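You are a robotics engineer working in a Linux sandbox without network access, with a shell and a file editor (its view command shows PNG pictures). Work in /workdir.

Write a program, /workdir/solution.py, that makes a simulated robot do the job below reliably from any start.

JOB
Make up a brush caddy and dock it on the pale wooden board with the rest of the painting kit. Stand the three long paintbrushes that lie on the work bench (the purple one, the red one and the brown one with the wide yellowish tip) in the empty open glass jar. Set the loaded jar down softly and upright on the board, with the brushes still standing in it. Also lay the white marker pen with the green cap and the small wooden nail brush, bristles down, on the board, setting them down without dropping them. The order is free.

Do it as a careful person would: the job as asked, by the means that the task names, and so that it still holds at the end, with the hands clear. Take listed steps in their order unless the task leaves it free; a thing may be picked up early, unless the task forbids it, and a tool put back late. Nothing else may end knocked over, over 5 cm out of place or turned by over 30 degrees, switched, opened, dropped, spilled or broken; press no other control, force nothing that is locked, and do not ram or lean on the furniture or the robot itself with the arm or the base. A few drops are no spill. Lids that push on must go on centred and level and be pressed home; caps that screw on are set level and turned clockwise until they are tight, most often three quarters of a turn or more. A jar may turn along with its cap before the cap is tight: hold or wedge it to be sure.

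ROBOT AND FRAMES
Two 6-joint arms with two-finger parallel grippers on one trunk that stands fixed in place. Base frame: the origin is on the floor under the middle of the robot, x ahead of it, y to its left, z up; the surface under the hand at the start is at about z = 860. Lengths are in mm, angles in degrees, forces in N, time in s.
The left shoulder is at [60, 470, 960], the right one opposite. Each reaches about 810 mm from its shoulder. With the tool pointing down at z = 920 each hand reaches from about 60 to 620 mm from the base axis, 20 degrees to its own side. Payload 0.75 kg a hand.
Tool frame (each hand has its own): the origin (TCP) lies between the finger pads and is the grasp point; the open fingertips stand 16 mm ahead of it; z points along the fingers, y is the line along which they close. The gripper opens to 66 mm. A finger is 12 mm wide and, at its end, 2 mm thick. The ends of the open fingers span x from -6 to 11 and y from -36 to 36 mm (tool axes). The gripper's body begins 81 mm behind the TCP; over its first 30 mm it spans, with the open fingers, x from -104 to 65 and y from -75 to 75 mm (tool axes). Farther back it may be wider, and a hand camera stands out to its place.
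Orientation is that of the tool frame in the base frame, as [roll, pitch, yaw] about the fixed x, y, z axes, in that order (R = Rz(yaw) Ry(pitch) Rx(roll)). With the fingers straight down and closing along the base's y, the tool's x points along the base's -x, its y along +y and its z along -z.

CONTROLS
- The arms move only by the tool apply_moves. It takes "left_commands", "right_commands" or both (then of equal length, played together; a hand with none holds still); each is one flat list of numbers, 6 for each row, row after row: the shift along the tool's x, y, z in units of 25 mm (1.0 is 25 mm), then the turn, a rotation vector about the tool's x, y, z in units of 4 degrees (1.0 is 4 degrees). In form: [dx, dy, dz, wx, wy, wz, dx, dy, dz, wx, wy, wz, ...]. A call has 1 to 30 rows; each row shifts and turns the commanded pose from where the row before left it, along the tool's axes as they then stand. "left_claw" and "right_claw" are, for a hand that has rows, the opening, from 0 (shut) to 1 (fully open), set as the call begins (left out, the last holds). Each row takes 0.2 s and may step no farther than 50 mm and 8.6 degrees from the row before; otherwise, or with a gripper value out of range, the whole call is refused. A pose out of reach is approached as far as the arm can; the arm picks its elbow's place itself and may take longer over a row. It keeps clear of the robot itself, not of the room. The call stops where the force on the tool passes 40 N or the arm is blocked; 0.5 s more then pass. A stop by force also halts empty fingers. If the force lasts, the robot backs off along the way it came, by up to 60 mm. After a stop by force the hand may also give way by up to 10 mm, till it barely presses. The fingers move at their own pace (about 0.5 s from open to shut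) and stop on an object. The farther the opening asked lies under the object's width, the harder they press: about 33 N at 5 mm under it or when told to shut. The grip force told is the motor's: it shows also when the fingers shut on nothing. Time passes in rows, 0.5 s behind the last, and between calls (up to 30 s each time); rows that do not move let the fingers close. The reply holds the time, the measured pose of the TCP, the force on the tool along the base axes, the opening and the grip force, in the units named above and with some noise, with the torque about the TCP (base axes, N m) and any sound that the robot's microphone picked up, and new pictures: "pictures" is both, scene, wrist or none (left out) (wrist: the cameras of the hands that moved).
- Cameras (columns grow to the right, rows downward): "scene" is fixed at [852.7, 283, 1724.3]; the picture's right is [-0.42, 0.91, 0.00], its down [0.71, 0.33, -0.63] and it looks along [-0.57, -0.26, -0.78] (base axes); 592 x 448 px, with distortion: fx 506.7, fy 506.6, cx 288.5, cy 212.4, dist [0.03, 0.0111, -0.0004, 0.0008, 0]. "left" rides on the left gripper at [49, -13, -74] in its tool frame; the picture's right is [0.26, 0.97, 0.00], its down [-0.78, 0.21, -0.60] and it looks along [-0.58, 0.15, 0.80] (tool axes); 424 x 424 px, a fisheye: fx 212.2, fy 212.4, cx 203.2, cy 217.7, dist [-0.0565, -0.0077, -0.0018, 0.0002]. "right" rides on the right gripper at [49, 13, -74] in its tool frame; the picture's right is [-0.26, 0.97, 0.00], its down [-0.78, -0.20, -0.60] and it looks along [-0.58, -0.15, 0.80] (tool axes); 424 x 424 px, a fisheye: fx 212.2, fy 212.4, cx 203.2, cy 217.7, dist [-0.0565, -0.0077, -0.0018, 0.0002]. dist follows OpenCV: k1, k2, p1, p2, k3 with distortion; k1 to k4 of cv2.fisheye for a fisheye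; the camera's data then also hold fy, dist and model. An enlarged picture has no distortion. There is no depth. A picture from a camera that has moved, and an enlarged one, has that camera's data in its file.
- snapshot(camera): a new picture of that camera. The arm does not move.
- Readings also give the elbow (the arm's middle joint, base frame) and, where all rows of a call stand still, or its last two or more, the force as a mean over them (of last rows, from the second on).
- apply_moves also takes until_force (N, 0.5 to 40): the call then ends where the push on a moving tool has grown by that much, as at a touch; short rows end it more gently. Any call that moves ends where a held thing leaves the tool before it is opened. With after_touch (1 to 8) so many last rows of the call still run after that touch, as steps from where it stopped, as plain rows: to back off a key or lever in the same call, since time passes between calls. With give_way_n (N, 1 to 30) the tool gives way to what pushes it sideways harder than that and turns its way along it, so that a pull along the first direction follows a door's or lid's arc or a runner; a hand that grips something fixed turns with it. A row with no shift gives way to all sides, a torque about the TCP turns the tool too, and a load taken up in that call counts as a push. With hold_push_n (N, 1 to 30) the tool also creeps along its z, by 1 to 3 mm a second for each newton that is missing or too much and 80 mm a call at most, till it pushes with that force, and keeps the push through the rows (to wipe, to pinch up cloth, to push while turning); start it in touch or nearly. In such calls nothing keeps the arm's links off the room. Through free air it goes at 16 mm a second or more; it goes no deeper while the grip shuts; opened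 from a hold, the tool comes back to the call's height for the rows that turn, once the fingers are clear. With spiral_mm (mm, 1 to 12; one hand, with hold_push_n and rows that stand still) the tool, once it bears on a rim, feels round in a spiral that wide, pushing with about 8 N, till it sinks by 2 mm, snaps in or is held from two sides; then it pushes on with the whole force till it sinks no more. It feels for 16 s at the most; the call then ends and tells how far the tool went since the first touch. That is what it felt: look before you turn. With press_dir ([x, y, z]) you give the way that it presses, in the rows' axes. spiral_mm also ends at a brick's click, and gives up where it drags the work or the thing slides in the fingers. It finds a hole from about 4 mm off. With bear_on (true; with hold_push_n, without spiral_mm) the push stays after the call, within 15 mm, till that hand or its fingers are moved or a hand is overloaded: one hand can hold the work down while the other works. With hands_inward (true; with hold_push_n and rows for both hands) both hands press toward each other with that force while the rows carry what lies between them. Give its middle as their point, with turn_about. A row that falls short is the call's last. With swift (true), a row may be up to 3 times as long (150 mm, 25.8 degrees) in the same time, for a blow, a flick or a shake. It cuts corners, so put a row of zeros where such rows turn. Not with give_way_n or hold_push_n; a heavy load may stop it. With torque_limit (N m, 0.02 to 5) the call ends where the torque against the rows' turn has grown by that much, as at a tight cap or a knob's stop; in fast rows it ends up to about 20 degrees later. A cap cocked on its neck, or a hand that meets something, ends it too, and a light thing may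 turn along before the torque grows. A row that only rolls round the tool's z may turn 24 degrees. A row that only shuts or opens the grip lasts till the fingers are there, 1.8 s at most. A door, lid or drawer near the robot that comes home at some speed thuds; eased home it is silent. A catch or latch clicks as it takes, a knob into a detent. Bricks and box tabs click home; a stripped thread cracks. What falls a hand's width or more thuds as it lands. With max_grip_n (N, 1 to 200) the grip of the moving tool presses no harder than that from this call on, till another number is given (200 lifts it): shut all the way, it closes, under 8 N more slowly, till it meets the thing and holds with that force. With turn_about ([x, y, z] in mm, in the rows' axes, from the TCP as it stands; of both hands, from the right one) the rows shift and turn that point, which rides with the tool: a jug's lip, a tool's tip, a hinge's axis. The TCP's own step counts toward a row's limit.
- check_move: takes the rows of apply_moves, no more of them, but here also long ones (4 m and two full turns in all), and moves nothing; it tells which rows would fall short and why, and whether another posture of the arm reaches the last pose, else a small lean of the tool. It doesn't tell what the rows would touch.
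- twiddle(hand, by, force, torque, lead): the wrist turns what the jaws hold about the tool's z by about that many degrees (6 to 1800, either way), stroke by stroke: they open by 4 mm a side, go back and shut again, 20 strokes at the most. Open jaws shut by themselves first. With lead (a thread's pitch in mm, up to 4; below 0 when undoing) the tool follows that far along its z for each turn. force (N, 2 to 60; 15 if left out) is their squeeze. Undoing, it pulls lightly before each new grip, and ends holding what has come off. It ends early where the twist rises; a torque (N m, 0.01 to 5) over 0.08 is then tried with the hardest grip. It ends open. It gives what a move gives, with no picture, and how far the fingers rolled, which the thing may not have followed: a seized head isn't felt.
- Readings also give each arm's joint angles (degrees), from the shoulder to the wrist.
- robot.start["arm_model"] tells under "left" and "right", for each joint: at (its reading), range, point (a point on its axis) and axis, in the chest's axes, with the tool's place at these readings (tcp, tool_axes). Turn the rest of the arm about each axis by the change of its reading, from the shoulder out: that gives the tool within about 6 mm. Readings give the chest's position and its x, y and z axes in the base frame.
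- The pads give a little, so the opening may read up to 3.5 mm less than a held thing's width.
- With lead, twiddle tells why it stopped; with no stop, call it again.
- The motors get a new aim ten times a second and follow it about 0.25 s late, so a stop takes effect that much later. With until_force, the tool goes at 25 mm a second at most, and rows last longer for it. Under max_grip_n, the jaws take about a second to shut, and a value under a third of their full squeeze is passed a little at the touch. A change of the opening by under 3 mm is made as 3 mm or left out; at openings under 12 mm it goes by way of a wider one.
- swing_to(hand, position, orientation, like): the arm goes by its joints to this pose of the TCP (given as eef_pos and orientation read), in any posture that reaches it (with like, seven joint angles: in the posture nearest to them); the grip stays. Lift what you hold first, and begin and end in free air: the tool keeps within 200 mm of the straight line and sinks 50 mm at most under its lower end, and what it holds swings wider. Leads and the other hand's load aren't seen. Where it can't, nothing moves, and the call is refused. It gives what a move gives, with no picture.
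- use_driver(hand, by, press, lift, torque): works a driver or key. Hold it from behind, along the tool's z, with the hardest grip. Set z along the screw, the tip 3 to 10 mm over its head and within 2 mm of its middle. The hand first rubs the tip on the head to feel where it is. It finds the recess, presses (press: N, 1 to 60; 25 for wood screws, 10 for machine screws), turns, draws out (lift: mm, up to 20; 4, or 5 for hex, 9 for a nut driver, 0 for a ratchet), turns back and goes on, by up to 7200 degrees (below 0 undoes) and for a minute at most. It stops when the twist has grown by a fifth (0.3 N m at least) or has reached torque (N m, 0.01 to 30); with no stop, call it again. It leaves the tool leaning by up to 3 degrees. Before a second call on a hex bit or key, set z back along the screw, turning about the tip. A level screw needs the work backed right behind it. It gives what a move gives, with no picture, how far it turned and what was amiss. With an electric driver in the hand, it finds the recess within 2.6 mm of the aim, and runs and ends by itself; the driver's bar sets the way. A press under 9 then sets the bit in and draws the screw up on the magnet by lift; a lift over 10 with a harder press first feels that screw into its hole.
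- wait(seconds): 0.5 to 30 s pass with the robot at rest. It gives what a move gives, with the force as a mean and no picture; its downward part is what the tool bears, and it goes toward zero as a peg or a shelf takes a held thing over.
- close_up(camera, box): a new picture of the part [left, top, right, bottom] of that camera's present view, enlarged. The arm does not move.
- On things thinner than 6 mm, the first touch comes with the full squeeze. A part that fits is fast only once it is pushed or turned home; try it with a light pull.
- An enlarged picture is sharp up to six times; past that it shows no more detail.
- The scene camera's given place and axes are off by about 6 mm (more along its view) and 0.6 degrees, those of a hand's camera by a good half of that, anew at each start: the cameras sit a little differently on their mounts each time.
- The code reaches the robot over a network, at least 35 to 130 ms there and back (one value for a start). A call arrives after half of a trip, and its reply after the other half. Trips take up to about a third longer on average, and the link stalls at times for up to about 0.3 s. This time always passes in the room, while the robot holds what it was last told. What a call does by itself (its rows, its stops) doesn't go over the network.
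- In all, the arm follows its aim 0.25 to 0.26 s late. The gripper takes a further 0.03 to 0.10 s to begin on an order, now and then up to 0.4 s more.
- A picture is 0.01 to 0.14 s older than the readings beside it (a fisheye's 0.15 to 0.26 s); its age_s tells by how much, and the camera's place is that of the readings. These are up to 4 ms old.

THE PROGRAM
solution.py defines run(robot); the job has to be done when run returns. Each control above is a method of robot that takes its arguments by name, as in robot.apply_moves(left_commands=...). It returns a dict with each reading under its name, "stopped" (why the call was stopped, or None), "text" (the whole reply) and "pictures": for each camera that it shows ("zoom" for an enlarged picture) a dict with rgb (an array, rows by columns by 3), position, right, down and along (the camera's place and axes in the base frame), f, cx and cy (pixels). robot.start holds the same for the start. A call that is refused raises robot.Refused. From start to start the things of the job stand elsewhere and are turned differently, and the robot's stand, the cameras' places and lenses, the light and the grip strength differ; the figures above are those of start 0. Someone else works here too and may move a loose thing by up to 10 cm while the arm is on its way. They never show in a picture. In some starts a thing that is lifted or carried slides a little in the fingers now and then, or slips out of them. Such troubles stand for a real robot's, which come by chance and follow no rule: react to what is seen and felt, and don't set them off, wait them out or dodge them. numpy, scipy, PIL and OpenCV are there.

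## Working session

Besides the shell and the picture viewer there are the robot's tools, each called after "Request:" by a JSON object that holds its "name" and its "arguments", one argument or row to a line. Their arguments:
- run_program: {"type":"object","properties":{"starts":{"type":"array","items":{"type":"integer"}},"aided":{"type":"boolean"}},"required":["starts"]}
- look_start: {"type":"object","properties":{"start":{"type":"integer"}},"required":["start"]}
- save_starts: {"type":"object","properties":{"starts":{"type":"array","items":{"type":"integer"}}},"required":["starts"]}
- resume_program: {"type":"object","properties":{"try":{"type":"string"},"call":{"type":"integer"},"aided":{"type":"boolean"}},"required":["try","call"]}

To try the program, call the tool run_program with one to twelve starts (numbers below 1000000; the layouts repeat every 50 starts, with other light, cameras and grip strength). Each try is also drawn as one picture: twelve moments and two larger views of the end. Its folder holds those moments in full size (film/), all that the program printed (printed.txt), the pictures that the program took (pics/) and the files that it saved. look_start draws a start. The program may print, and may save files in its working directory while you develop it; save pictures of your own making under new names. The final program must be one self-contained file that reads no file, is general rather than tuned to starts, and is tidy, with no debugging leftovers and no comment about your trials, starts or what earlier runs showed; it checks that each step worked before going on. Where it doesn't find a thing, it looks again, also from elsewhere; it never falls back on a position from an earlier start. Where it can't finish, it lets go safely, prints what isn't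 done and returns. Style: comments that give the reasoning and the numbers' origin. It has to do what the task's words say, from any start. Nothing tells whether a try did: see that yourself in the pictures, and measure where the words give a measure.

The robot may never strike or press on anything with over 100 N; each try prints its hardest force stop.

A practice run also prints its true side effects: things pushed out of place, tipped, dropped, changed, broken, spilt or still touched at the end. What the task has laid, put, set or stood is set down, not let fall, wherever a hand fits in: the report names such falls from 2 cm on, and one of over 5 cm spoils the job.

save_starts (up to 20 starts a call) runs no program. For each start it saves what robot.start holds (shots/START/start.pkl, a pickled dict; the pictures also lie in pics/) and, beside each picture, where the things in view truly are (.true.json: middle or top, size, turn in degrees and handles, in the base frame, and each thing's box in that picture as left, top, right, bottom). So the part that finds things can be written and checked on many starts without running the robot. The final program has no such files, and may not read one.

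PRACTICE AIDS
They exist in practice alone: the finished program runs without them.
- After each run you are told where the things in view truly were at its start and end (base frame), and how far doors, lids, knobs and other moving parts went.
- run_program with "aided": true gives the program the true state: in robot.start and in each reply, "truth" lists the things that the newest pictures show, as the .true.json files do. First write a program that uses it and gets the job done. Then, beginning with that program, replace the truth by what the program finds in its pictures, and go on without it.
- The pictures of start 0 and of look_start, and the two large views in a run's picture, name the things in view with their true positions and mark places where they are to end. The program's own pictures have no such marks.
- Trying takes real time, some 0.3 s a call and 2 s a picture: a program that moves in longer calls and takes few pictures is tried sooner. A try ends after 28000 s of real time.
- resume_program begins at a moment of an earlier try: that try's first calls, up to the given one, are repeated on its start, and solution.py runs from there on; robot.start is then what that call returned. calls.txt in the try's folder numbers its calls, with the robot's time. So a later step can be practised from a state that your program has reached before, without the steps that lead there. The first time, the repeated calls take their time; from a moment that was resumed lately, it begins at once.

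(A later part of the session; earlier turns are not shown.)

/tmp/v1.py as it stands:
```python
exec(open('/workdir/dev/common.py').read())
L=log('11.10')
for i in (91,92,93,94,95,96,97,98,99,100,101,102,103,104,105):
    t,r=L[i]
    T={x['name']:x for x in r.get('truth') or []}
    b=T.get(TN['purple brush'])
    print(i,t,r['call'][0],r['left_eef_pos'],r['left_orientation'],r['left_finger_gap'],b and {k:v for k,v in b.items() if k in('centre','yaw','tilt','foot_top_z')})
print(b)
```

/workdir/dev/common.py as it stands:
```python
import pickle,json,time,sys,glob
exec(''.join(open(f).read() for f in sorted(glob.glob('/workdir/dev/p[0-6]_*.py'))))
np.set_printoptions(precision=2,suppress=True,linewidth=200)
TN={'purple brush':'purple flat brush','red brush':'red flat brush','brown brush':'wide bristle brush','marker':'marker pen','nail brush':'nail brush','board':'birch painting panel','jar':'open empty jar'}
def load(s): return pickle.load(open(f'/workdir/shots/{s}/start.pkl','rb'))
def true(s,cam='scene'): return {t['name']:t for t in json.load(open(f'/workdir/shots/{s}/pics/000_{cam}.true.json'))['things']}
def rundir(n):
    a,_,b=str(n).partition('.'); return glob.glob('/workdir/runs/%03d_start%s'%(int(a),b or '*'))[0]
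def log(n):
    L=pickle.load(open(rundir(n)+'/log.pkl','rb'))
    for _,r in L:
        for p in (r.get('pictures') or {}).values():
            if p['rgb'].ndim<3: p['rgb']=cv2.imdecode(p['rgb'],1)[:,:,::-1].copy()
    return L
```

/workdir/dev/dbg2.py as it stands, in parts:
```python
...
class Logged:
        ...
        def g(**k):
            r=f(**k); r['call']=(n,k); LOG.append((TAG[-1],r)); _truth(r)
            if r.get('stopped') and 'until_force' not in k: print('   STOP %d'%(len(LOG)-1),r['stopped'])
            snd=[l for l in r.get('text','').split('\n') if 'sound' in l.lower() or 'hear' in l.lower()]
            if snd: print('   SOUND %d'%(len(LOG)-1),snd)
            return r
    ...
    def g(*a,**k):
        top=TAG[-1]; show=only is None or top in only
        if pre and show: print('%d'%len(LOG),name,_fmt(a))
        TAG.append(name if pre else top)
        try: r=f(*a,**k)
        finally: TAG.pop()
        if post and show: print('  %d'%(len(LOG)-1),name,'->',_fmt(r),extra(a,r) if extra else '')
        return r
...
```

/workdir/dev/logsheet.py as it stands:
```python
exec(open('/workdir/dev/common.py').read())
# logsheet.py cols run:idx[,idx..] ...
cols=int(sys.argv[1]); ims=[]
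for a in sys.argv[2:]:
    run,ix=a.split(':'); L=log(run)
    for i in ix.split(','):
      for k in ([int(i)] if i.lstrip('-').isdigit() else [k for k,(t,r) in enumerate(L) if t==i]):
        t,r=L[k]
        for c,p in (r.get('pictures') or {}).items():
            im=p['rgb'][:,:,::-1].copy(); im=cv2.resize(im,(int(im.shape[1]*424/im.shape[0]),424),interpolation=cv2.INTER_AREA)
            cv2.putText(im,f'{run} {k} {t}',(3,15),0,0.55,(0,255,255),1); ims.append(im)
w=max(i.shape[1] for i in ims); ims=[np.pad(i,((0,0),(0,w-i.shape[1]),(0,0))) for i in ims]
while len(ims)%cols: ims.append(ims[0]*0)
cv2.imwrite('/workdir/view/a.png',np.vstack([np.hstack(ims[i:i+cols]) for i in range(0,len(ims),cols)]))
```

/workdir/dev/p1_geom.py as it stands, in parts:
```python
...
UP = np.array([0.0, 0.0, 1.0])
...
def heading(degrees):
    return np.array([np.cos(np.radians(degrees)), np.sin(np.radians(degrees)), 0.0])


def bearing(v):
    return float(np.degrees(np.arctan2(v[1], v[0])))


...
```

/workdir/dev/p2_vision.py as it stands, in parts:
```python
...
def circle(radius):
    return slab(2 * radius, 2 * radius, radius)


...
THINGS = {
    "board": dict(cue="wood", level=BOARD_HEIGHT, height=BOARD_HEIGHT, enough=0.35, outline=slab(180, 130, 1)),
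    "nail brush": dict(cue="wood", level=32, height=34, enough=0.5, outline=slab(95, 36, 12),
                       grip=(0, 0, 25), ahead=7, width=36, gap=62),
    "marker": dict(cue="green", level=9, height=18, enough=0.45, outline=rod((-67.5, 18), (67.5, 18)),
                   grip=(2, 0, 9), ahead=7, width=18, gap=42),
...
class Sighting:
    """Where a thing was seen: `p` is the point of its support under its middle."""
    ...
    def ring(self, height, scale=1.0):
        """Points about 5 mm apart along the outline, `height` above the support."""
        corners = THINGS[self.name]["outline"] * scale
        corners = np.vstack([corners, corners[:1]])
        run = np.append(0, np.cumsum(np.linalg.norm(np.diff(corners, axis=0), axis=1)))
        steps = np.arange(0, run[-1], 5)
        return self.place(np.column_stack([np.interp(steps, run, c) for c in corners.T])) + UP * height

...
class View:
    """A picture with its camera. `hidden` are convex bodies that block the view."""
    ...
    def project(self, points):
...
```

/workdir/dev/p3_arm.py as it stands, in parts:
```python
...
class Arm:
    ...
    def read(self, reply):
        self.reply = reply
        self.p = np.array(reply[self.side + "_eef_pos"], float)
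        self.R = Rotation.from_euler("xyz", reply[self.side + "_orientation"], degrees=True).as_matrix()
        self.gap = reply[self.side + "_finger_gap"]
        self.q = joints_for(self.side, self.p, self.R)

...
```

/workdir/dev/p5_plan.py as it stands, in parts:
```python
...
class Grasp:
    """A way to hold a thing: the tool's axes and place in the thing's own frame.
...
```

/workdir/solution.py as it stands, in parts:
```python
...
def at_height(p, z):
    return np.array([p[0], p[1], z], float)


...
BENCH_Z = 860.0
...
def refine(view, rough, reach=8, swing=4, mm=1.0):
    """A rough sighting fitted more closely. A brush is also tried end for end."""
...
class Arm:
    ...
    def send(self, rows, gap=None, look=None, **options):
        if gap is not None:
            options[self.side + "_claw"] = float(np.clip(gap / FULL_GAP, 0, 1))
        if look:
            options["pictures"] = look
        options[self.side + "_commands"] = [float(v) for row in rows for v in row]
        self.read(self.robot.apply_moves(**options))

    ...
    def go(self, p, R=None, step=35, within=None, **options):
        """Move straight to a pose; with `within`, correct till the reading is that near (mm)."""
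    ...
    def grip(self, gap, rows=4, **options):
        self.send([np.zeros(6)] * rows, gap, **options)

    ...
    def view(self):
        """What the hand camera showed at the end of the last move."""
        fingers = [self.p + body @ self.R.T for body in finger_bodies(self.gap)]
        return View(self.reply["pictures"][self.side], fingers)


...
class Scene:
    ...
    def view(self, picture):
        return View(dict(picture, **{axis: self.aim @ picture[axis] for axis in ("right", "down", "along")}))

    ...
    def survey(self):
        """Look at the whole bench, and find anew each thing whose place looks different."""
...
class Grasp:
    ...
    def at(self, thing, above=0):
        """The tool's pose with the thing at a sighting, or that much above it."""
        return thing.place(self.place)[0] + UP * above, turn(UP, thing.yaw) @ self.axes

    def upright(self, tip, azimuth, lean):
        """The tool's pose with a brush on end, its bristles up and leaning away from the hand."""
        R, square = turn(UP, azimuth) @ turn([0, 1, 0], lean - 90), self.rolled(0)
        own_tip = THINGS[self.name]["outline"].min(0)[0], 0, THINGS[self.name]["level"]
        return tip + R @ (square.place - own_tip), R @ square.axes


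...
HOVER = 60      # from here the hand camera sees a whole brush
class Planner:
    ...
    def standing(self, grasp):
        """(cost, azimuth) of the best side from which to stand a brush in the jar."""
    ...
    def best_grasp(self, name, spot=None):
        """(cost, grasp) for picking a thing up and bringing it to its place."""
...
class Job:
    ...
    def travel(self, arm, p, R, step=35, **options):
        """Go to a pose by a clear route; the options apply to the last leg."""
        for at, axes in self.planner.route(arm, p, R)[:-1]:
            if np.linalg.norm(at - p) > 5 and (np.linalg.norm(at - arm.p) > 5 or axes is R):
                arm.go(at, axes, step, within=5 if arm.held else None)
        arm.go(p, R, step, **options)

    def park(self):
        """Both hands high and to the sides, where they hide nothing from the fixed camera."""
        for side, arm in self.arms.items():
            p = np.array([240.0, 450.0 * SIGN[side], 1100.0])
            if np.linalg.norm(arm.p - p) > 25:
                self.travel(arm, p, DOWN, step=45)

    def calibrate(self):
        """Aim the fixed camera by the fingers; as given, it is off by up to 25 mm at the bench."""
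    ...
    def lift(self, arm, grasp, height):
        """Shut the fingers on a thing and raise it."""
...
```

```bash
cd /workdir && sed -i "s/r\['left_eef_pos'\],r\['left_orientation'\],r\['left_finger_gap'\]/r.get('left_eef_pos'),r.get('left_orientation'),r.get('left_finger_gap')/" /tmp/v1.py && python3 /tmp/v1.py | tail -11; cat shots/0/pics/000_scene.true.json | head -c 700
```

```text
96 pick apply_moves [464.0, 205.7, 905.5] [-179.7, -15.8, 90.9] 8.2 {'centre': [467.0, 246.0, 894.0], 'yaw': -91.0, 'tilt': 1, 'foot_top_z': [888.0, 901.0]}
97 stand_in_jar close_up None None None {'centre': [467.0, 246.0, 894.0], 'yaw': -91.0, 'tilt': 1, 'foot_top_z': [888.0, 901.0]}
98 stand_in_jar apply_moves [462.8, 206.8, 1069.4] [179.9, -15.3, 90.7] 8.2 {'centre': [464.0, 246.0, 1057.0], 'yaw': -91.0, 'tilt': 0, 'foot_top_z': [1052.0, 1063.0]}
99 stand_in_jar apply_moves [471.6, 2.4, 1095.3] [177.0, 69.6, 147.6] 8.2 {'centre': [489.0, 1.0, 1057.0], 'yaw': -82.0, 'tilt': 87, 'foot_top_z': [954.0, 1161.0]}
100 stand_in_jar apply_moves [470.6, 0.1, 1102.8] [-179.7, 70.1, 150.1] 8.2 {'centre': [488.0, -2.0, 1065.0], 'yaw': -78.0, 'tilt': 87, 'foot_top_z': [961.0, 1168.0]}
101 stand_in_jar close_up None None None {'centre': [488.0, -2.0, 1065.0], 'yaw': -78.0, 'tilt': 87, 'foot_top_z': [961.0, 1168.0]}
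102 stand_in_jar apply_moves [466.4, -25.8, 1091.7] [-178.9, 70.6, 150.9] 8.2 {'centre': [484.0, -29.0, 1054.0], 'yaw': -83.0, 'tilt': 88, 'foot_top_z': [951.0, 1158.0]}
103 stand_in_jar apply_moves [467.6, -26.7, 1086.2] [-179.2, 70.2, 150.8] 8.2 {'centre': [485.0, -29.0, 1049.0], 'yaw': -78.0, 'tilt': 87, 'foot_top_z': [945.0, 1152.0]}
104 stand_in_jar close_up None None None {'centre': [485.0, -29.0, 1049.0], 'yaw': -78.0, 'tilt': 87, 'foot_top_z': [945.0, 1152.0]}
105 lower_into_jar apply_moves [481.9, -28.8, 1040.9] [-179.7, 62.8, 150.4] 7.8 {'centre': [489.0, -26.0, 1004.0], 'yaw': -38.0, 'tilt': 67, 'foot_top_z': [907.0, 1101.0]}
{'name': 'purple flat brush', 'centre': [489.0, -26.0, 1004.0], 'size': [206.0, 16.0, 10.0], 'yaw': -38.0, 'tilt': 67, 'foot_top_z': [907.0, 1101.0]}
{"time_s": 0.0, "things": [{"name": "purple flat brush", "centre": [450.0, 325.0, 865.0], "size": [206.0, 16.0, 10.0], "yaw": 97.0, "tilt": 1, "foot_top_z": [859.0, 871.0], "box": [349, 346, 468, 388]}, {"name": "open empty jar", "centre": [501.0, 111.0, 903.0], "size": [67.0, 67.0, 86.0], "yaw": -76.0, "tilt": 0, "foot_top_z": [860.0, 946.0], "box": [263, 305, 303, 359]}, {"name": "red flat brush", "centre": [321.0, 403.0, 865.0], "size": [194.0, 14.0, 9.0], "yaw": -155.0, "tilt": 0, "foot_top_z": [860.0, 870.0], "box": [453, 275, 482, 372]}, {"name": "wide bristle brush", "centre": [465.0, -208.0, 865.0], "size": [199.0, 22.0, 10.0], "yaw": 83.0, "tilt": 0, "foot_top_z": [859.0, 871.0], "b
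```

```bash
cd /workdir && cat > /tmp/v2.py <<'EOF'
exec(open('/workdir/dev/common.py').read())
import re
def axis_of(b,R):
    # brush's x axis from yaw, and tilt of its z axis; lean from the yaw's angle to the tool's plane
    h=heading(b['yaw']); az=bearing(R[:,2]); c=abs(np.cos(np.radians(b['yaw']-az)))
    lean=min(abs(90-b['tilt'])/max(c,0.3),12)
    return h*np.sin(np.radians(lean))+UP*np.cos(np.radians(lean))
for s in range(1,13):
    L=log('11.%d'%s); txt=open(rundir('11.%d'%s)+'/printed.txt').read()
    cam=np.array(L[0][1]['pictures']['scene']['position'])
    print('start',s,'cam',cam)
    cur=None
    for line in txt.split('\n'):
        m=re.match(r'\d+ stand_in_jar +<(\w+) (\w+ brush) az180 t(-?\d+) r(-?\d+)',line)
        if m: cur=m.groups()
        m=re.match(r' +(\d+) fit_tip -> \[(.*?)\] (\S+)',line)
        if m:
            i=int(m.group(1)); sh=np.array(m.group(2).split(),float); side,name=cur[:2]; g=Grasp(side,name,180,int(cur[2]),0)
            out=[]
            j=[k for k in range(i+1,i+6) if L[k][1]['call'][0]=='close_up'][0]
            for k in (i,j):
                r=L[k-1][1]; T={x['name']:x for x in L[k][1]['truth']}
                p=np.array(r[side+'_eef_pos']); R=Rotation.from_euler('xyz',r[side+'_orientation'],degrees=True).as_matrix()
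                b=T[TN[name]]; half=-THINGS[name]['outline'].min(0)[0]
                own=(np.array([-half,0,5])-g.place)@g.axes
                bel=p+R@own; tr=np.array(b['centre'])-half*axis_of(b,R)
                out.append((tr-bel,tr-np.array(T[TN['jar']]['centre'])-UP*43))
            print('  ',side,name,'t',cur[2],'r',cur[3],'e1',out[0][0].round(0),'e2',out[1][0].round(0),'meas',sh[:2],'rel rim',out[1][1].round(0))
EOF
python3 /tmp/v2.py
```

```text
start 1 cam [ 787.5  604.3 1448. ]
   left purple brush t -5 r 0 e1 [ -9.  -1. -11.] e2 [ -9.  -2. -11.] meas [ 1.4 18.9] rel rim [-10. -15.   2.]
   right brown brush t 15 r 0 e1 [12.  8. -1.] e2 [13. 10. -0.] meas [12.6 11.9] rel rim [ 2. -4. 12.]
start 2 cam [ 848.4    8.6 1594.8]
   left purple brush t 10 r 0 e1 [  9.  -3. -10.] e2 [11. -3. -9.] meas [16.1 -5.6] rel rim [-9. -1.  6.]
   left red brush t 15 r 0 e1 [ 2. -1.  2.] e2 [-0.  0.  0.] meas [-2.1 -4.2] rel rim [-1.  9. 14.]
   right brown brush t 15 r 0 e1 [2. 7. 3.] e2 [2. 7. 4.] meas [-3.5  2.1] rel rim [ 2. -6. 18.]
start 3 cam [ 953.   169.2 1649.5]
   left purple brush t 15 r 0 e1 [ 2. -0. -0.] e2 [ 3.  0. -0.] meas [ 4.9 -2.8] rel rim [-2.  3. 11.]
   left red brush t 15 r 0 e1 [ 4. -0. -7.] e2 [ 4.  1. -7.] meas [ 9.1 -0.7] rel rim [-7.  7.  2.]
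   right brown brush t 5 r 0 e1 [-13.  10.   3.] e2 [-13.   9.   3.] meas [-12.6   7. ] rel rim [ 3. -6. 17.]
start 4 cam [ 835.9  194.3 1646.6]
   right brown brush t 15 r 0 e1 [-10.  13.   9.] e2 [-11.  12.   7.] meas [-4.2 15.4] rel rim [ 2.  0. 21.]
   left purple brush t 15 r 0 e1 [ 1. -9.  5.] e2 [  0. -17.   3.] meas [ 8.4 -0.7] rel rim [-1. -4. 16.]
   left red brush t 10 r -20 e1 [  0. -10.   5.] e2 [  1. -13.   2.] meas [ 6.3 -2.1] rel rim [-1.  2. 14.]
start 5 cam [ 789.5  119.8 1785.4]
   right brown brush t 15 r 0 e1 [-6.  8.  3.] e2 [-8.  9.  2.] meas [-2.1  9.8] rel rim [-1.  2. 16.]
   left purple brush t 10 r 0 e1 [  8. -16.   2.] e2 [  7. -17.   2.] meas [ -3.5 -17.5] rel rim [14.  9. 14.]
   left red brush t 10 r 0 e1 [ -9. -11.   8.] e2 [-10. -12.   8.] meas [ -8.4 -11.2] rel rim [ 3. 10. 21.]
start 6 cam [ 812.1  540.5 1600.5]
   left purple brush t 15 r 0 e1 [  8.  18. -22.] e2 [  9.  17. -21.] meas [18.2 21.7] rel rim [-12. -25. -13.]
   left red brush t 15 r 0 e1 [ 2. 16. -5.] e2 [ 3. 17. -3.] meas [2.1 7. ] rel rim [-4. -2. 11.]
   right brown brush t 0 r 0 e1 [-9.  3. -5.] e2 [-10.   2.  -4.] meas [-9.8 -4.9] rel rim [ -0. -11.   9.]
start 7 cam [ 933.2  125.3 1614.7]
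   left red brush t 15 r 0 e1 [ -4. -10.  -7.] e2 [ -6. -10.  -7.] meas [  6.3 -11.9] rel rim [-9. -0.  4.]
   right brown brush t 0 r 0 e1 [  7.  16. -11.] e2 [  7.   9. -10.] meas [20.3  8.4] rel rim [-8. -9.  2.]
   left purple brush t 15 r 0 e1 [ -5. -11.  -2.] e2 [-6. -9. -2.] meas [  2.8 -14. ] rel rim [-3. 10. 11.]
start 8 cam [ 859.6 -104.2 1674.9]
   right brown brush t -5 r -10 e1 [ 6.  1. -8.] e2 [ 4.  9. -7.] meas [ 7.  -2.8] rel rim [-13.  13.   3.]
   right brown brush t -5 r -10 e1 [ 4.  6. -7.] e2 [ 3.  7. -7.] meas [ 6.3 -2.1] rel rim [-10.   3.   5.]
   left purple brush t 5 r 0 e1 [11. 11. -2.] e2 [12. 10. -1.] meas [10.5  4.9] rel rim [-5.  8. 11.]
   left red brush t 15 r -10 e1 [ 2. 12.  1.] e2 [ 1. 13.  2.] meas [-0.7  5.6] rel rim [-4. 11. 14.]
start 9 cam [ 795.3  550.7 1495.7]
   left purple brush t 15 r 0 e1 [-12.  10.   1.] e2 [-11.  10.   0.] meas [-11.2   8.4] rel rim [-4.  0. 13.]
   left red brush t 15 r 0 e1 [ -2.  10. -14.] e2 [ -1.  10. -15.] meas [ 6.3 21. ] rel rim [-11.  -4.  -3.]
   right brown brush t 15 r 0 e1 [13. -6. -1.] e2 [13. -5. -1.] meas [12.6 -3.5] rel rim [  1. -12.  11.]
start 10 cam [ 980.6 -386.8 1501.6]
   right brown brush t 15 r 0 e1 [ 3. -4.  6.] e2 [ 5. -4.  7.] meas [-8.4  4.2] rel rim [ 6. -5. 22.]
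   left purple brush t 15 r 0 e1 [ 16.   6. -14.] e2 [ 16.   6. -14.] meas [25.9 -4.2] rel rim [-15.  19.   0.]
start 11 cam [ 852.6  148.3 1683.3]
   left purple brush t 5 r 0 e1 [-16. -14.   8.] e2 [-17. -14.  10.] meas [-17.5  -8.4] rel rim [ 0.  1. 23.]
   left red brush t 5 r 0 e1 [-12. -15.   7.] e2 [-13. -14.   7.] meas [-14.   -9.1] rel rim [ 2. 11. 18.]
   right brown brush t -5 r 0 e1 [ 3. -8. -6.] e2 [ 3. -8. -8.] meas [7.  1.4] rel rim [-6. -9.  5.]
start 12 cam [ 680.9  478.2 1688.3]
   left red brush t 15 r 0 e1 [ 2.  1. 15.] e2 [ 3.  0. 15.] meas [ -0.7 -10.5] rel rim [ 3. 10. 29.]
   left purple brush t -5 r 0 e1 [12. -4.  7.] e2 [15. -6.  8.] meas [ 12.6 -11.2] rel rim [-1. 15. 18.]
   right brown brush t 5 r 0 e1 [-8. 18.  8.] e2 [-9. 16.  8.] meas [-8.4 10.5] rel rim [ 1. -3. 18.]
```

```bash
cd /workdir && cat > /tmp/v3.py <<'EOF'
exec(open('/workdir/dev/common.py').read())
def show(run,a,b):
    L=log(run)
    for i in range(a,b+1):
        t,r=L[i]; n,k=r['call']
        if n!='apply_moves': continue
        side='left' if 'left_commands' in k else 'right'
        rows=np.array(k[side+'_commands']).reshape(-1,6)
        print(i,t,side,len(rows),'uf' if 'until_force' in k else '',r['t'],r[side+'_eef_pos'],r[side+'_force'],r[side+'_finger_gap'],r['stopped'])
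show('11.1',44,49); print(); show('11.1',56,61);print(); show('11.1',78,83); print(); show('11.1',89,93); print(); show('11.10',21,26);print(); show('11.10',32,36);print(); show('11.10',57,62)
L=log('11.1'); print(L[47][1]['text'])
EOF
python3 /tmp/v3.py; python3 dev/logsheet.py 3 11.1:44,78,89,56,65,67
```

```text
44 pick right 4  63.8 [455.6, -242.3, 895.3] [18.5, 13.2, -1.7] 34.0 None
45 pick right 1  64.8 [454.5, -244.1, 888.4] [14.9, 11.3, -1.2] 34.0 None
46 pick right 5 uf 66.6 [454.2, -245.1, 883.3] [-2.5, -1.0, -2.3] 34.0 stopped in row 4 (right hand): the force on the tool changed by as much as was asked; the commanded pose now lies on the row's line, as far along as the tool got
47 pick right 4 uf 67.9 [452.9, -247.3, 882.3] [-8.8, -7.0, -2.7] 34.0 stopped in row 2 (right hand): the force on the tool changed by as much as was asked; the commanded pose now lies on the row's line, as far along as the tool got
48 pick right 4  69.4 [454.1, -247.4, 884.5] [0.4, -1.4, 1.3] 0.0 None
49  right 4  71.0 [454.3, -246.7, 885.9] [0.5, 0.3, 2.2] 34.0 None

56 pick left 3  82.9 [452.8, 271.1, 896.7] [4.7, -1.3, 6.2] 34.0 None
57 pick left 2  84.1 [454.0, 279.9, 888.4] [11.0, -6.5, 2.6] 34.0 None
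58 pick left 5 uf 85.6 [451.6, 281.8, 883.3] [-6.5, 3.2, -3.8] 34.0 stopped in row 3 (left hand): the force on the tool changed by as much as was asked; the commanded pose now lies on the row's line, as far along as the tool got
59 pick left 4 uf 86.9 [451.0, 283.1, 882.0] [-2.7, 2.1, -2.4] 34.0 stopped in row 2 (left hand): the force on the tool changed by as much as was asked; the commanded pose now lies on the row's line, as far along as the tool got
60 pick left 4  88.5 [451.1, 283.0, 882.1] [0.9, -0.6, -0.8] 8.0 None
61 pick left 4  89.8 [451.0, 283.2, 910.2] [-1.3, 0.2, -9.9] 8.0 None

78 pick left 4  119.2 [381.3, 303.1, 898.5] [2.4, -2.9, 7.8] 33.6 None
79 pick left 3  120.5 [384.0, 290.9, 888.1] [-12.4, 8.5, 1.3] 33.6 None
80 pick left 5 uf 121.7 [385.4, 289.3, 885.5] [-4.8, 0.2, -2.9] 33.6 stopped in row 2 (left hand): the force on the tool changed by as much as was asked; the commanded pose now lies on the row's line, as far along as the tool got
81 pick left 4 uf 122.7 [385.7, 288.8, 885.5] [-3.4, 0.5, -1.4] 33.6 stopped in row 1 (left hand): the force on the tool changed by as much as was asked; the commanded pose now lies on the row's line, as far along as the tool got
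82 pick left 4  124.3 [386.1, 289.2, 886.6] [2.5, -1.5, 3.4] 0.0 None
83  left 4  126.2 [386.0, 289.3, 886.8] [-4.3, 2.5, -0.6] 34.0 None

89 pick right 4  138.8 [429.9, -243.2, 896.2] [17.2, 11.7, -1.3] 34.0 None
90 pick right 2  140.0 [429.1, -245.5, 889.1] [2.3, 3.3, 5.4] 34.0 None
91 pick right 5 uf 141.7 [429.1, -245.5, 874.7] [-7.9, -7.2, -2.8] 34.0 stopped in row 5 (right hand): the force on the tool changed by as much as was asked; the commanded pose now lies on the row's line, as far along as the tool got
92 pick right 4  143.3 [428.9, -245.7, 875.0] [-4.9, -4.0, -0.5] 9.2 None
93 pick right 4  144.6 [428.8, -245.8, 901.5] [-0.4, -1.5, -9.6] 9.2 None

21 pick left 2  30.4 [389.9, 221.2, 896.1] [-3.5, 3.0, -5.8] 42.0 None
22 pick left 2  31.5 [388.6, 222.1, 887.1] [11.0, -10.9, 0.2] 42.0 None
23 pick left 5 uf 33.0 [387.6, 223.0, 881.5] [-0.5, 1.0, -4.2] 42.0 stopped in row 2 (left hand): the force on the tool changed by as much as was asked; the commanded pose now lies on the row's line, as far along as the tool got
24 pick left 4 uf 34.0 [385.9, 225.0, 882.3] [-7.2, 7.8, -1.8] 42.0 stopped in row 1 (left hand): the force on the tool changed by as much as was asked; the commanded pose now lies on the row's line, as far along as the tool got
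25 pick left 4  35.6 [386.0, 224.6, 882.3] [-6.1, 6.5, 0.3] 15.6 None
26 pick left 4  37.0 [385.0, 224.5, 908.6] [-0.2, 0.9, -9.9] 15.6 None

32 set_down left 4  47.2 [279.5, -94.6, 905.5] [6.6, -9.2, 15.3] 15.4 None
33 set_down left 1  48.0 [279.2, -94.9, 905.7] [9.8, -16.8, 6.1] 15.4 None
34 set_down left 12 uf 49.1 [279.1, -95.1, 905.7] [1.7, -4.1, 1.7] 15.4 stopped in row 2 (left hand): the force on the tool changed by as much as was asked; the commanded pose now lies on the row's line, as far along as the tool got
35 set_down left 4  50.6 [278.4, -94.2, 905.7] [-6.0, 13.4, -2.3] 30.4 None
36 set_down left 7  52.6 [279.1, -74.4, 954.7] [0.2, 0.2, -9.3] 30.4 None

57 set_down right 2  85.1 [341.8, -55.2, 919.4] [12.6, 19.6, 0.3] 35.0 None
58 set_down right 1  85.9 [342.2, -56.5, 919.1] [13.6, 20.6, -0.8] 35.0 None
59 set_down right 1  86.7 [341.6, -56.5, 920.8] [2.9, 3.4, -8.2] 35.0 None
60 set_down right 11 uf 87.8 [342.1, -56.0, 921.7] [5.5, 7.6, 2.0] 35.0 stopped in row 1 (right hand): the force on the tool changed by as much as was asked; the commanded pose now lies on the row's line, as far along as the tool got
61 set_down right 4  90.2 [342.0, -56.2, 921.5] [2.3, 3.4, 0.9] 48.1 None
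62 set_down right 6  92.0 [340.8, -57.2, 976.6] [1.1, 1.0, -8.8] 48.1 None
t: 67.9
left_eef_pos: [236.6, 449.7, 1106.0]
left_orientation: [-179.3, 1.4, -179.8]
left_force: [1.9, 0.2, 1.2]
left_moment: [-0.09, 0.07, -0.03]
left_finger_gap: 42.0
left_grasp_force: 0.0
left_joint angles: [5.9, -34.4, 0.0, 111.9, 0.6, 101.0, 6.2]
left_elbow: [-60.0, 482.0, 1241.0]
right_eef_pos: [452.9, -247.3, 882.3]
right_orientation: [179.7, -15.4, -87.3]
right_force: [-8.8, -7.0, -2.7]
right_moment: [0.24, -0.27, 0.07]
right_finger_gap: 34.0
right_grasp_force: 0.0
right_joint angles: [35.2, 30.0, 0.0, 82.5, -13.2, 76.5, -53.5]
right_elbow: [225.1, -354.1, 1189.9]
right joints allow a turn about the tool's z of: [220.0, -120.0]
chest position: [-0.0, 0.0, 960.1]
chest axes: [[1.0, 0.0, 0.0], [0.0, 1.0, 0.0], [0.0, 0.0, 1.0]]
stopped in row 2 (right hand): the force on the tool changed by as much as was asked; the commanded pose now lies on the row's line, as far along as the tool got
```

View /workdir/view/a.png

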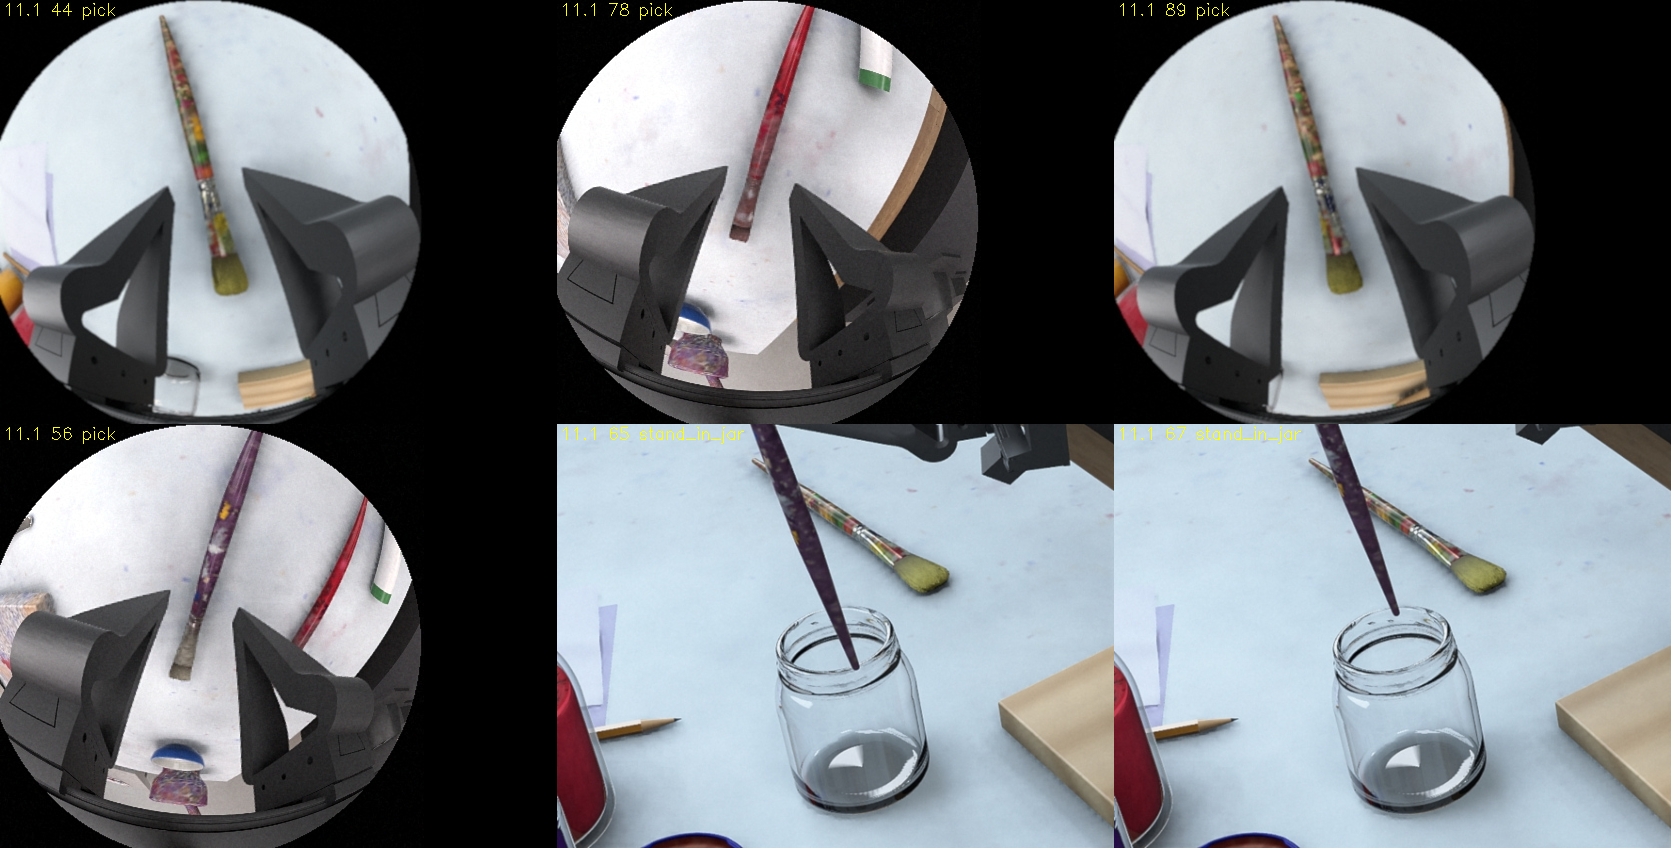

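```bash
cd /workdir && grep -l hold_push dev/*.py; cat > dev/probe_push.py <<'EOF'

def press(arm, n, **k):
    z0=arm.p.copy(); t0=arm.reply['t']
    arm.send([np.zeros(6)], hold_push_n=n, press_dir=[float(v) for v in arm.R.T@-UP], **k)
    arm.lag=np.zeros(6)
    print('press',n,'moved',(arm.p-z0).round(1),'to',arm.p,'dt %.1f'%(arm.reply['t']-t0),'F',arm.reply[arm.side+'_force'],arm.reply['stopped'])
def T(r,n):
    for t in r.get('truth') or []:
        if t['name']==n: return {k:t[k] for k in('centre','yaw','tilt','foot_top_z')}
def run(robot):
    np.set_printoptions(precision=1,suppress=True,linewidth=200)
    job=Job(robot); job.calibrate(); job.park(); job.scene.survey()
    first=True
    for name,tn in (('brown brush','wide bristle brush'),('purple brush','purple flat brush')):
        c,g=job.planner.best_grasp(name); arm=job.arms[g.side]; thing=job.scene.seen[name]
        job.travel(arm,*g.at(thing,HOVER),gap=34,look='wrist'); thing=refine(arm.view(),thing,25,8)
        print(name,g.side,g.tilt,'expected z',g.at(thing)[0][2])
        for n in (1,3,6):
            arm.go(*g.at(thing,30),step=15); arm.go(*g.at(thing,12),step=8)
            press(arm,n)
            if first: print(arm.reply['text'][-420:]); first=False
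            arm.grip(34,rows=2); print('   after',arm.p,arm.reply[arm.side+'_force'])
        job.lift(arm,g,30); print('gap',arm.gap)
        c,az=job.planner.standing(g)
        foot=at_height(thing.p,BENCH_Z)
        job.travel(arm,*g.upright(foot+UP*60,az,5),step=30,within=4)
        for n in (1,3):
            arm.go(*g.upright(foot+UP*60,az,5),step=10);arm.go(*g.upright(foot+UP*25,az,5),step=10,look='scene')
            print('expected z',g.upright(foot,az,5)[0][2],T(arm.reply,tn))
            press(arm,n,look='scene'); print('   ',T(arm.reply,tn))
        arm.go(*g.upright(foot+UP*60,az,5),step=10,look='scene'); print('   ',arm.p,T(arm.reply,tn))
        job.travel(arm,*g.at(thing,22),step=30); arm.go(*g.at(thing,10),step=6); press(arm,1); arm.grip(30); arm.held=None; arm.go(arm.p+UP*60)
        job.park()
EOF
cat dev/p[0-6]_*.py dev/probe_push.py > solution.py; python3 -c "import solution"
```

```text
(no output)
```

Request:
{"name": "run_program", "arguments": {
  "starts": [1],
  "aided": true
}}

```text
start 1: the program crashed; ended at 39 s after 32 calls; force stops 0; side effects: none; picture: runs/012_start1/film.png
truly, at the start (base frame, mm): purple flat brush middle [452.0, 245.0, 865.0], turned 85.0 degrees; open empty jar middle [540.0, -60.0, 903.0], turned -56.0 degrees; red flat brush middle [382.0, 264.0, 865.0], turned 86.0 degrees; wide bristle brush middle [463.0, -273.0, 865.0], turned 92.0 degrees; birch painting panel middle [378.0, 19.0, 869.0], turned 0.0 degrees; marker pen middle [332.0, 220.0, 869.0], turned -82.0 degrees; nail brush middle [341.0, -208.0, 877.0], turned -148.0 degrees
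truly, at the end (base frame, mm): purple flat brush middle [452.0, 245.0, 865.0], turned 85.0 degrees; open empty jar middle [540.0, -60.0, 903.0], turned -56.0 degrees; red flat brush middle [382.0, 264.0, 865.0], turned 86.0 degrees; wide bristle brush middle [463.0, -273.0, 865.0], turned 92.0 degrees; birch painting panel middle [378.0, 19.0, 869.0], turned 0.0 degrees; marker pen middle [332.0, 220.0, 869.0], turned -82.0 degrees; nail brush middle [341.0, -208.0, 877.0], turned -148.0 degrees; white tissue middle [647.0, -274.0, 861.0], its own corners [[618.0, -200.0, 861.0], [577.0, -312.0, 860.0], [675.0, -348.0, 860.0], [716.0, -236.0, 862.0]], 100% lying open; lilac tissue middle [649.0, -253.0, 860.0], its own corners [[627.0, -176.0, 860.0], [576.0, -285.0, 860.0], [671.0, -329.0, 860.0], [722.0, -221.0, 860.0]], 100% lying open; pencil middle [671.0, -192.0, 863.0], turned 157.0 degrees; red pigment jar middle [682.0, -133.0, 917.0], turned -90.0 degrees; red-stained jar lid middle [647.0, -38.0, 865.0], turned 90.0 degrees; ochre pigment jar middle [744.0, -178.0, 918.0], turned -90.0 degrees; violet pigment jar middle [720.0, -58.0, 917.0], turned -90.0 degrees; weighing dish middle [450.0, 540.0, 875.0], turned -90.0 degrees; magenta pigment jar middle [785.0, -116.0, 917.0], turned -90.0 degrees
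brown brush right 15 expected z 875.6251840891797
press 1 moved [-0.1  0.  -0.4] to [ 456.6 -244.   889.1] dt 0.7 F [2.7, 0.6, 6.5] None
9.1]
right_orientation: [-179.8, -15.0, -86.2]
right_force: [2.7, 0.6, 6.5]
right_moment: [-0.1, 0.33, -0.06]
right_finger_gap: 34.0
right_grasp_force: 0.1
right_joint angles: [35.3, 29.8, 0.0, 81.4, -13.2, 76.9, -54.7]
right_elbow: [223.8, -354.1, 1190.9]
right joints allow a turn about the tool's z of: [230.0, -120.0]
chest position: [-0.0, 0.0, 960.1]
chest axes: [[1.0, 0.0, 0.0], [0.0, 1.0, 0.0], [0.0, 0.0, 1.0]]
   after [ 456.5 -244.2  888.9] [2.1, 0.6, 5.1]
press 3 moved [-0.2 -0.4 -1.2] to [ 455.2 -245.   886.1] dt 0.8 F [7.1, 6.2, 2.8] None
   after [ 455.2 -245.1  885.9] [6.2, 3.8, 2.4]
press 6 moved [ 0.1 -0.2 -3.3] to [ 455.8 -244.4  886. ] dt 0.8 F [3.9, 2.3, 6.4] None
   after [ 455.7 -244.5  885.7] [3.2, 1.9, 5.6]
Traceback (most recent call last):
  File "solution.py", line 1370, in run
    job.lift(arm,g,30); print('gap',arm.gap)
    ~~~~~~~~^^^^^^^^^^
  File "solution.py", line 1122, in lift
    raise Trouble("the fingers did not get the %s (opening %.0f mm)" % (grasp.name, arm.gap))
<run_path>.Trouble: the fingers did not get the brown brush (opening 0 mm)
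```

```bash
cd /workdir && sed -i 's/arm.send(\[np.zeros(6)\], hold/arm.send([np.zeros(6)]*rows, hold/; s/def press(arm, n, \*\*k)/def press(arm, n, rows=10, **k)/' dev/probe_push.py && sed -i "s/for n in (1,3,6):/for n,rows in ((1,10),(3,5),(3,10),(6,10),(3,20)):/; s/            press(arm,n)$/            press(arm,n,rows)/; s/press(arm,n,look='scene')/press(arm,n,16,look='scene')/" dev/probe_push.py && cat dev/p[0-6]_*.py dev/probe_push.py > solution.py; python3 -c "import solution"
```

```text
(no output)
```

Request:
{"name": "run_program", "arguments": {
  "starts": [1],
  "aided": true
}}

```text
start 1: the program ran to its end; ended at 172 s after 98 calls; force stops 0; side effects: none; picture: runs/013_start1/film.png
truly, at the start (base frame, mm): purple flat brush middle [452.0, 245.0, 865.0], turned 85.0 degrees; open empty jar middle [540.0, -60.0, 903.0], turned -56.0 degrees; red flat brush middle [382.0, 264.0, 865.0], turned 86.0 degrees; wide bristle brush middle [463.0, -273.0, 865.0], turned 92.0 degrees; birch painting panel middle [378.0, 19.0, 869.0], turned 0.0 degrees; marker pen middle [332.0, 220.0, 869.0], turned -82.0 degrees; nail brush middle [341.0, -208.0, 877.0], turned -148.0 degrees
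truly, at the end (base frame, mm): purple flat brush middle [452.0, 245.0, 865.0], turned 84.0 degrees; open empty jar middle [540.0, -60.0, 903.0], turned -56.0 degrees; red flat brush middle [382.0, 264.0, 865.0], turned 86.0 degrees; wide bristle brush middle [461.0, -273.0, 865.0], turned 93.0 degrees; birch painting panel middle [378.0, 19.0, 869.0], turned 0.0 degrees; marker pen middle [332.0, 220.0, 869.0], turned -82.0 degrees; nail brush middle [341.0, -208.0, 877.0], turned -148.0 degrees; weighing dish middle [450.0, 540.0, 875.0], turned -90.0 degrees; pestle middle [407.0, 729.0, 954.0], turned -34.0 degrees; mortar middle [436.0, 710.0, 905.0], turned -60.0 degrees; porcelain muller middle [585.0, 560.0, 911.0], turned -90.0 degrees; recipe card middle [380.0, -780.0, 860.0], its own corners [[338.0, -719.0, 860.0], [346.0, -846.0, 860.0], [422.0, -841.0, 860.0], [413.0, -714.0, 860.0]], 100% lying open
press 3 moved [  1.1   1.1 -13.6] to [ 456.8 -242.7  874.8] dt 4.6 F [3.9, 3.4, 7.9] None
   after [ 456.7 -242.7  874.8] [3.8, 2.9, 8.9]
gap 9.6
expected z 980.8150986023625 {'centre': [471.0, -251.0, 983.0], 'yaw': -121.0, 'tilt': 90, 'foot_top_z': [883.0, 1083.0]}
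press 1 moved [ 0.4  0.7 -6.9] to [ 457.  -262.8  998.3] dt 3.8 F [2.4, 1.5, 7.4] None
    {'centre': [471.0, -250.0, 976.0], 'yaw': -120.0, 'tilt': 90, 'foot_top_z': [877.0, 1076.0]}
expected z 980.8150986023625 {'centre': [472.0, -252.0, 981.0], 'yaw': -77.0, 'tilt': 90, 'foot_top_z': [882.0, 1081.0]}
press 3 moved [  0.7   0.  -22.1] to [ 458.8 -264.6  981.5] dt 3.8 F [1.7, 2.3, 8.6] None
    {'centre': [472.0, -251.0, 960.0], 'yaw': -76.0, 'tilt': 90, 'foot_top_z': [860.0, 1059.0]}
    [ 456.2 -264.6 1028.9] {'centre': [469.0, -254.0, 1007.0], 'yaw': 5.0, 'tilt': 89, 'foot_top_z': [907.0, 1106.0]}
press 1 moved [-0.4 -0.4 -5.1] to [ 455.3 -243.2  880.3] dt 2.6 F [0.4, -0.1, 3.5] None
purple brush left -5 expected z 875.9581416790091
press 1 moved [-0.2 -0.4 -3.9] to [452.3 268.1 884.1] dt 2.6 F [1.4, -0.5, 6.6] None
   after [452.2 268.2 883.8] [1.2, 0.0, 4.6]
press 3 moved [ 0.  -0.1 -7. ] to [452.4 268.7 882.3] dt 1.5 F [3.0, -1.0, 6.3] None
   after [452.2 268.8 882. ] [2.5, -1.6, 7.2]
press 3 moved [ -0.1  -0.4 -11.8] to [452.1 268.4 877.4] dt 2.5 F [0.5, -0.3, 10.3] None
   after [452.1 268.4 877.4] [-0.1, 0.4, 9.9]
press 6 moved [  3.6  -1.9 -10.7] to [454.7 265.7 877.8] dt 2.6 F [6.2, -4.2, 16.6] None
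   after [454.6 265.7 877.7] [4.6, -3.2, 15.7]
press 3 moved [  1.7  -1.  -11.9] to [455.3 268.7 877.7] dt 4.6 F [4.2, -1.2, 8.1] None
   after [455.3 268.7 877.7] [5.1, -1.2, 7.4]
gap 8.0
expected z 982.5319478652847 {'centre': [454.0, 235.0, 984.0], 'yaw': -53.0, 'tilt': 84, 'foot_top_z': [881.0, 1088.0]}
press 1 moved [  0.3  -0.2 -14.9] to [452.8 249.4 992. ] dt 3.8 F [2.0, -1.4, 8.0] None
    {'centre': [454.0, 234.0, 969.0], 'yaw': -53.0, 'tilt': 84, 'foot_top_z': [866.0, 1072.0]}
expected z 982.5319478652847 {'centre': [453.0, 234.0, 984.0], 'yaw': -51.0, 'tilt': 83, 'foot_top_z': [880.0, 1087.0]}
press 3 moved [  0.2  -0.2 -21.3] to [452.  248.5 985.1] dt 3.8 F [2.2, -2.3, 10.9] None
    {'centre': [453.0, 233.0, 962.0], 'yaw': -51.0, 'tilt': 83, 'foot_top_z': [859.0, 1065.0]}
    [ 451.3  250.1 1029.5] {'centre': [452.0, 236.0, 1007.0], 'yaw': -49.0, 'tilt': 82, 'foot_top_z': [904.0, 1110.0]}
press 1 moved [-0.2 -0.2 -2.4] to [452.8 267.5 884. ] dt 2.6 F [3.0, -1.5, 6.2] None
```

```bash
cd /workdir && grep -v "^right\|^chest\|^left" runs/013_start1/printed.txt
```

```text
brown brush right 15 expected z 875.6251840891797
press 1 moved [-0.7 -0.6 -2.9] to [ 455.1 -242.5  886.2] dt 2.5 F [4.2, 2.5, 5.9] None
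, -85.8]
   after [ 455.  -242.7  885.9] [2.9, 2.5, 4.4]
press 3 moved [ 0.5  0.4 -3.8] to [ 456.4 -242.9  884. ] dt 1.5 F [7.2, 4.7, 5.8] None
   after [ 456.3 -243.   883.7] [5.2, 4.0, 4.6]
press 3 moved [  0.1   0.3 -14. ] to [ 455.7 -242.5  874.5] dt 2.5 F [6.0, 6.3, 13.4] None
   after [ 455.7 -242.5  874.5] [4.9, 5.2, 13.1]
press 6 moved [  3.2   1.9 -13.4] to [ 459.4 -241.4  875.3] dt 2.5 F [2.8, 3.2, 10.0] None
   after [ 459.3 -241.4  875.2] [2.7, 2.6, 9.3]
press 3 moved [  1.1   1.1 -13.6] to [ 456.8 -242.7  874.8] dt 4.6 F [3.9, 3.4, 7.9] None
   after [ 456.7 -242.7  874.8] [3.8, 2.9, 8.9]
gap 9.6
expected z 980.8150986023625 {'centre': [471.0, -251.0, 983.0], 'yaw': -121.0, 'tilt': 90, 'foot_top_z': [883.0, 1083.0]}
press 1 moved [ 0.4  0.7 -6.9] to [ 457.  -262.8  998.3] dt 3.8 F [2.4, 1.5, 7.4] None
    {'centre': [471.0, -250.0, 976.0], 'yaw': -120.0, 'tilt': 90, 'foot_top_z': [877.0, 1076.0]}
expected z 980.8150986023625 {'centre': [472.0, -252.0, 981.0], 'yaw': -77.0, 'tilt': 90, 'foot_top_z': [882.0, 1081.0]}
press 3 moved [  0.7   0.  -22.1] to [ 458.8 -264.6  981.5] dt 3.8 F [1.7, 2.3, 8.6] None
    {'centre': [472.0, -251.0, 960.0], 'yaw': -76.0, 'tilt': 90, 'foot_top_z': [860.0, 1059.0]}
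    [ 456.2 -264.6 1028.9] {'centre': [469.0, -254.0, 1007.0], 'yaw': 5.0, 'tilt': 89, 'foot_top_z': [907.0, 1106.0]}
press 1 moved [-0.4 -0.4 -5.1] to [ 455.3 -243.2  880.3] dt 2.6 F [0.4, -0.1, 3.5] None
purple brush left -5 expected z 875.9581416790091
press 1 moved [-0.2 -0.4 -3.9] to [452.3 268.1 884.1] dt 2.6 F [1.4, -0.5, 6.6] None
   after [452.2 268.2 883.8] [1.2, 0.0, 4.6]
press 3 moved [ 0.  -0.1 -7. ] to [452.4 268.7 882.3] dt 1.5 F [3.0, -1.0, 6.3] None
   after [452.2 268.8 882. ] [2.5, -1.6, 7.2]
press 3 moved [ -0.1  -0.4 -11.8] to [452.1 268.4 877.4] dt 2.5 F [0.5, -0.3, 10.3] None
   after [452.1 268.4 877.4] [-0.1, 0.4, 9.9]
press 6 moved [  3.6  -1.9 -10.7] to [454.7 265.7 877.8] dt 2.6 F [6.2, -4.2, 16.6] None
   after [454.6 265.7 877.7] [4.6, -3.2, 15.7]
press 3 moved [  1.7  -1.  -11.9] to [455.3 268.7 877.7] dt 4.6 F [4.2, -1.2, 8.1] None
   after [455.3 268.7 877.7] [5.1, -1.2, 7.4]
gap 8.0
expected z 982.5319478652847 {'centre': [454.0, 235.0, 984.0], 'yaw': -53.0, 'tilt': 84, 'foot_top_z': [881.0, 1088.0]}
press 1 moved [  0.3  -0.2 -14.9] to [452.8 249.4 992. ] dt 3.8 F [2.0, -1.4, 8.0] None
    {'centre': [454.0, 234.0, 969.0], 'yaw': -53.0, 'tilt': 84, 'foot_top_z': [866.0, 1072.0]}
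expected z 982.5319478652847 {'centre': [453.0, 234.0, 984.0], 'yaw': -51.0, 'tilt': 83, 'foot_top_z': [880.0, 1087.0]}
press 3 moved [  0.2  -0.2 -21.3] to [452.  248.5 985.1] dt 3.8 F [2.2, -2.3, 10.9] None
    {'centre': [453.0, 233.0, 962.0], 'yaw': -51.0, 'tilt': 83, 'foot_top_z': [859.0, 1065.0]}
    [ 451.3  250.1 1029.5] {'centre': [452.0, 236.0, 1007.0], 'yaw': -49.0, 'tilt': 82, 'foot_top_z': [904.0, 1110.0]}
press 1 moved [-0.2 -0.2 -2.4] to [452.8 267.5 884. ] dt 2.6 F [3.0, -1.5, 6.2] None
```

```bash
cd /workdir && cat > dev/overlay.py <<'EOF'
exec(open('/workdir/dev/common.py').read())
import re
# overlay.py cols run:idx,idx : draws the sighting printed for that call on its wrist picture
cols=int(sys.argv[1]); ims=[]
for a in sys.argv[2:]:
    run,ix=a.split(':'); L=log(run); d=rundir(run)
    import os
    txt=open(d+('/trace.txt' if os.path.exists(d+'/trace.txt') else '/printed.txt')).read()
    for i in map(int,ix.split(',')):
        for c,p in L[i][1]['pictures'].items():
            im=cv2.resize(p['rgb'][:,:,::-1].copy(),None,fx=1.3,fy=1.3); v=View(p)
            for m in re.finditer(r'^ +%d \w+ -> <([a-z ]+) \[(.*?)\] y(\S+) s(\S+)'%i,txt,re.M):
                s=Sighting(m.group(1),np.array(m.group(2).split(),float),float(m.group(3)))
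                for q in v.project(s.ring(THINGS[s.name]['level'])): cv2.circle(im,tuple(int(x) for x in q*1.3),1,(0,255,0),-1)
                cv2.putText(im,f'{run} {i} {m.group(4)}',(3,15),0,0.55,(0,255,255),1)
            ims.append(im)
w=max(i.shape[1] for i in ims); h=max(i.shape[0] for i in ims); ims=[np.pad(i,((0,h-i.shape[0]),(0,w-i.shape[1]),(0,0))) for i in ims]
while len(ims)%cols: ims.append(ims[0]*0)
cv2.imwrite('/workdir/view/a.png',np.vstack([np.hstack(ims[i:i+cols]) for i in range(0,len(ims),cols)]))
EOF
python3 dev/overlay.py 3 11.10:90,91 11.6:57,58 11.1:55,77
```

```text
(no output)
```

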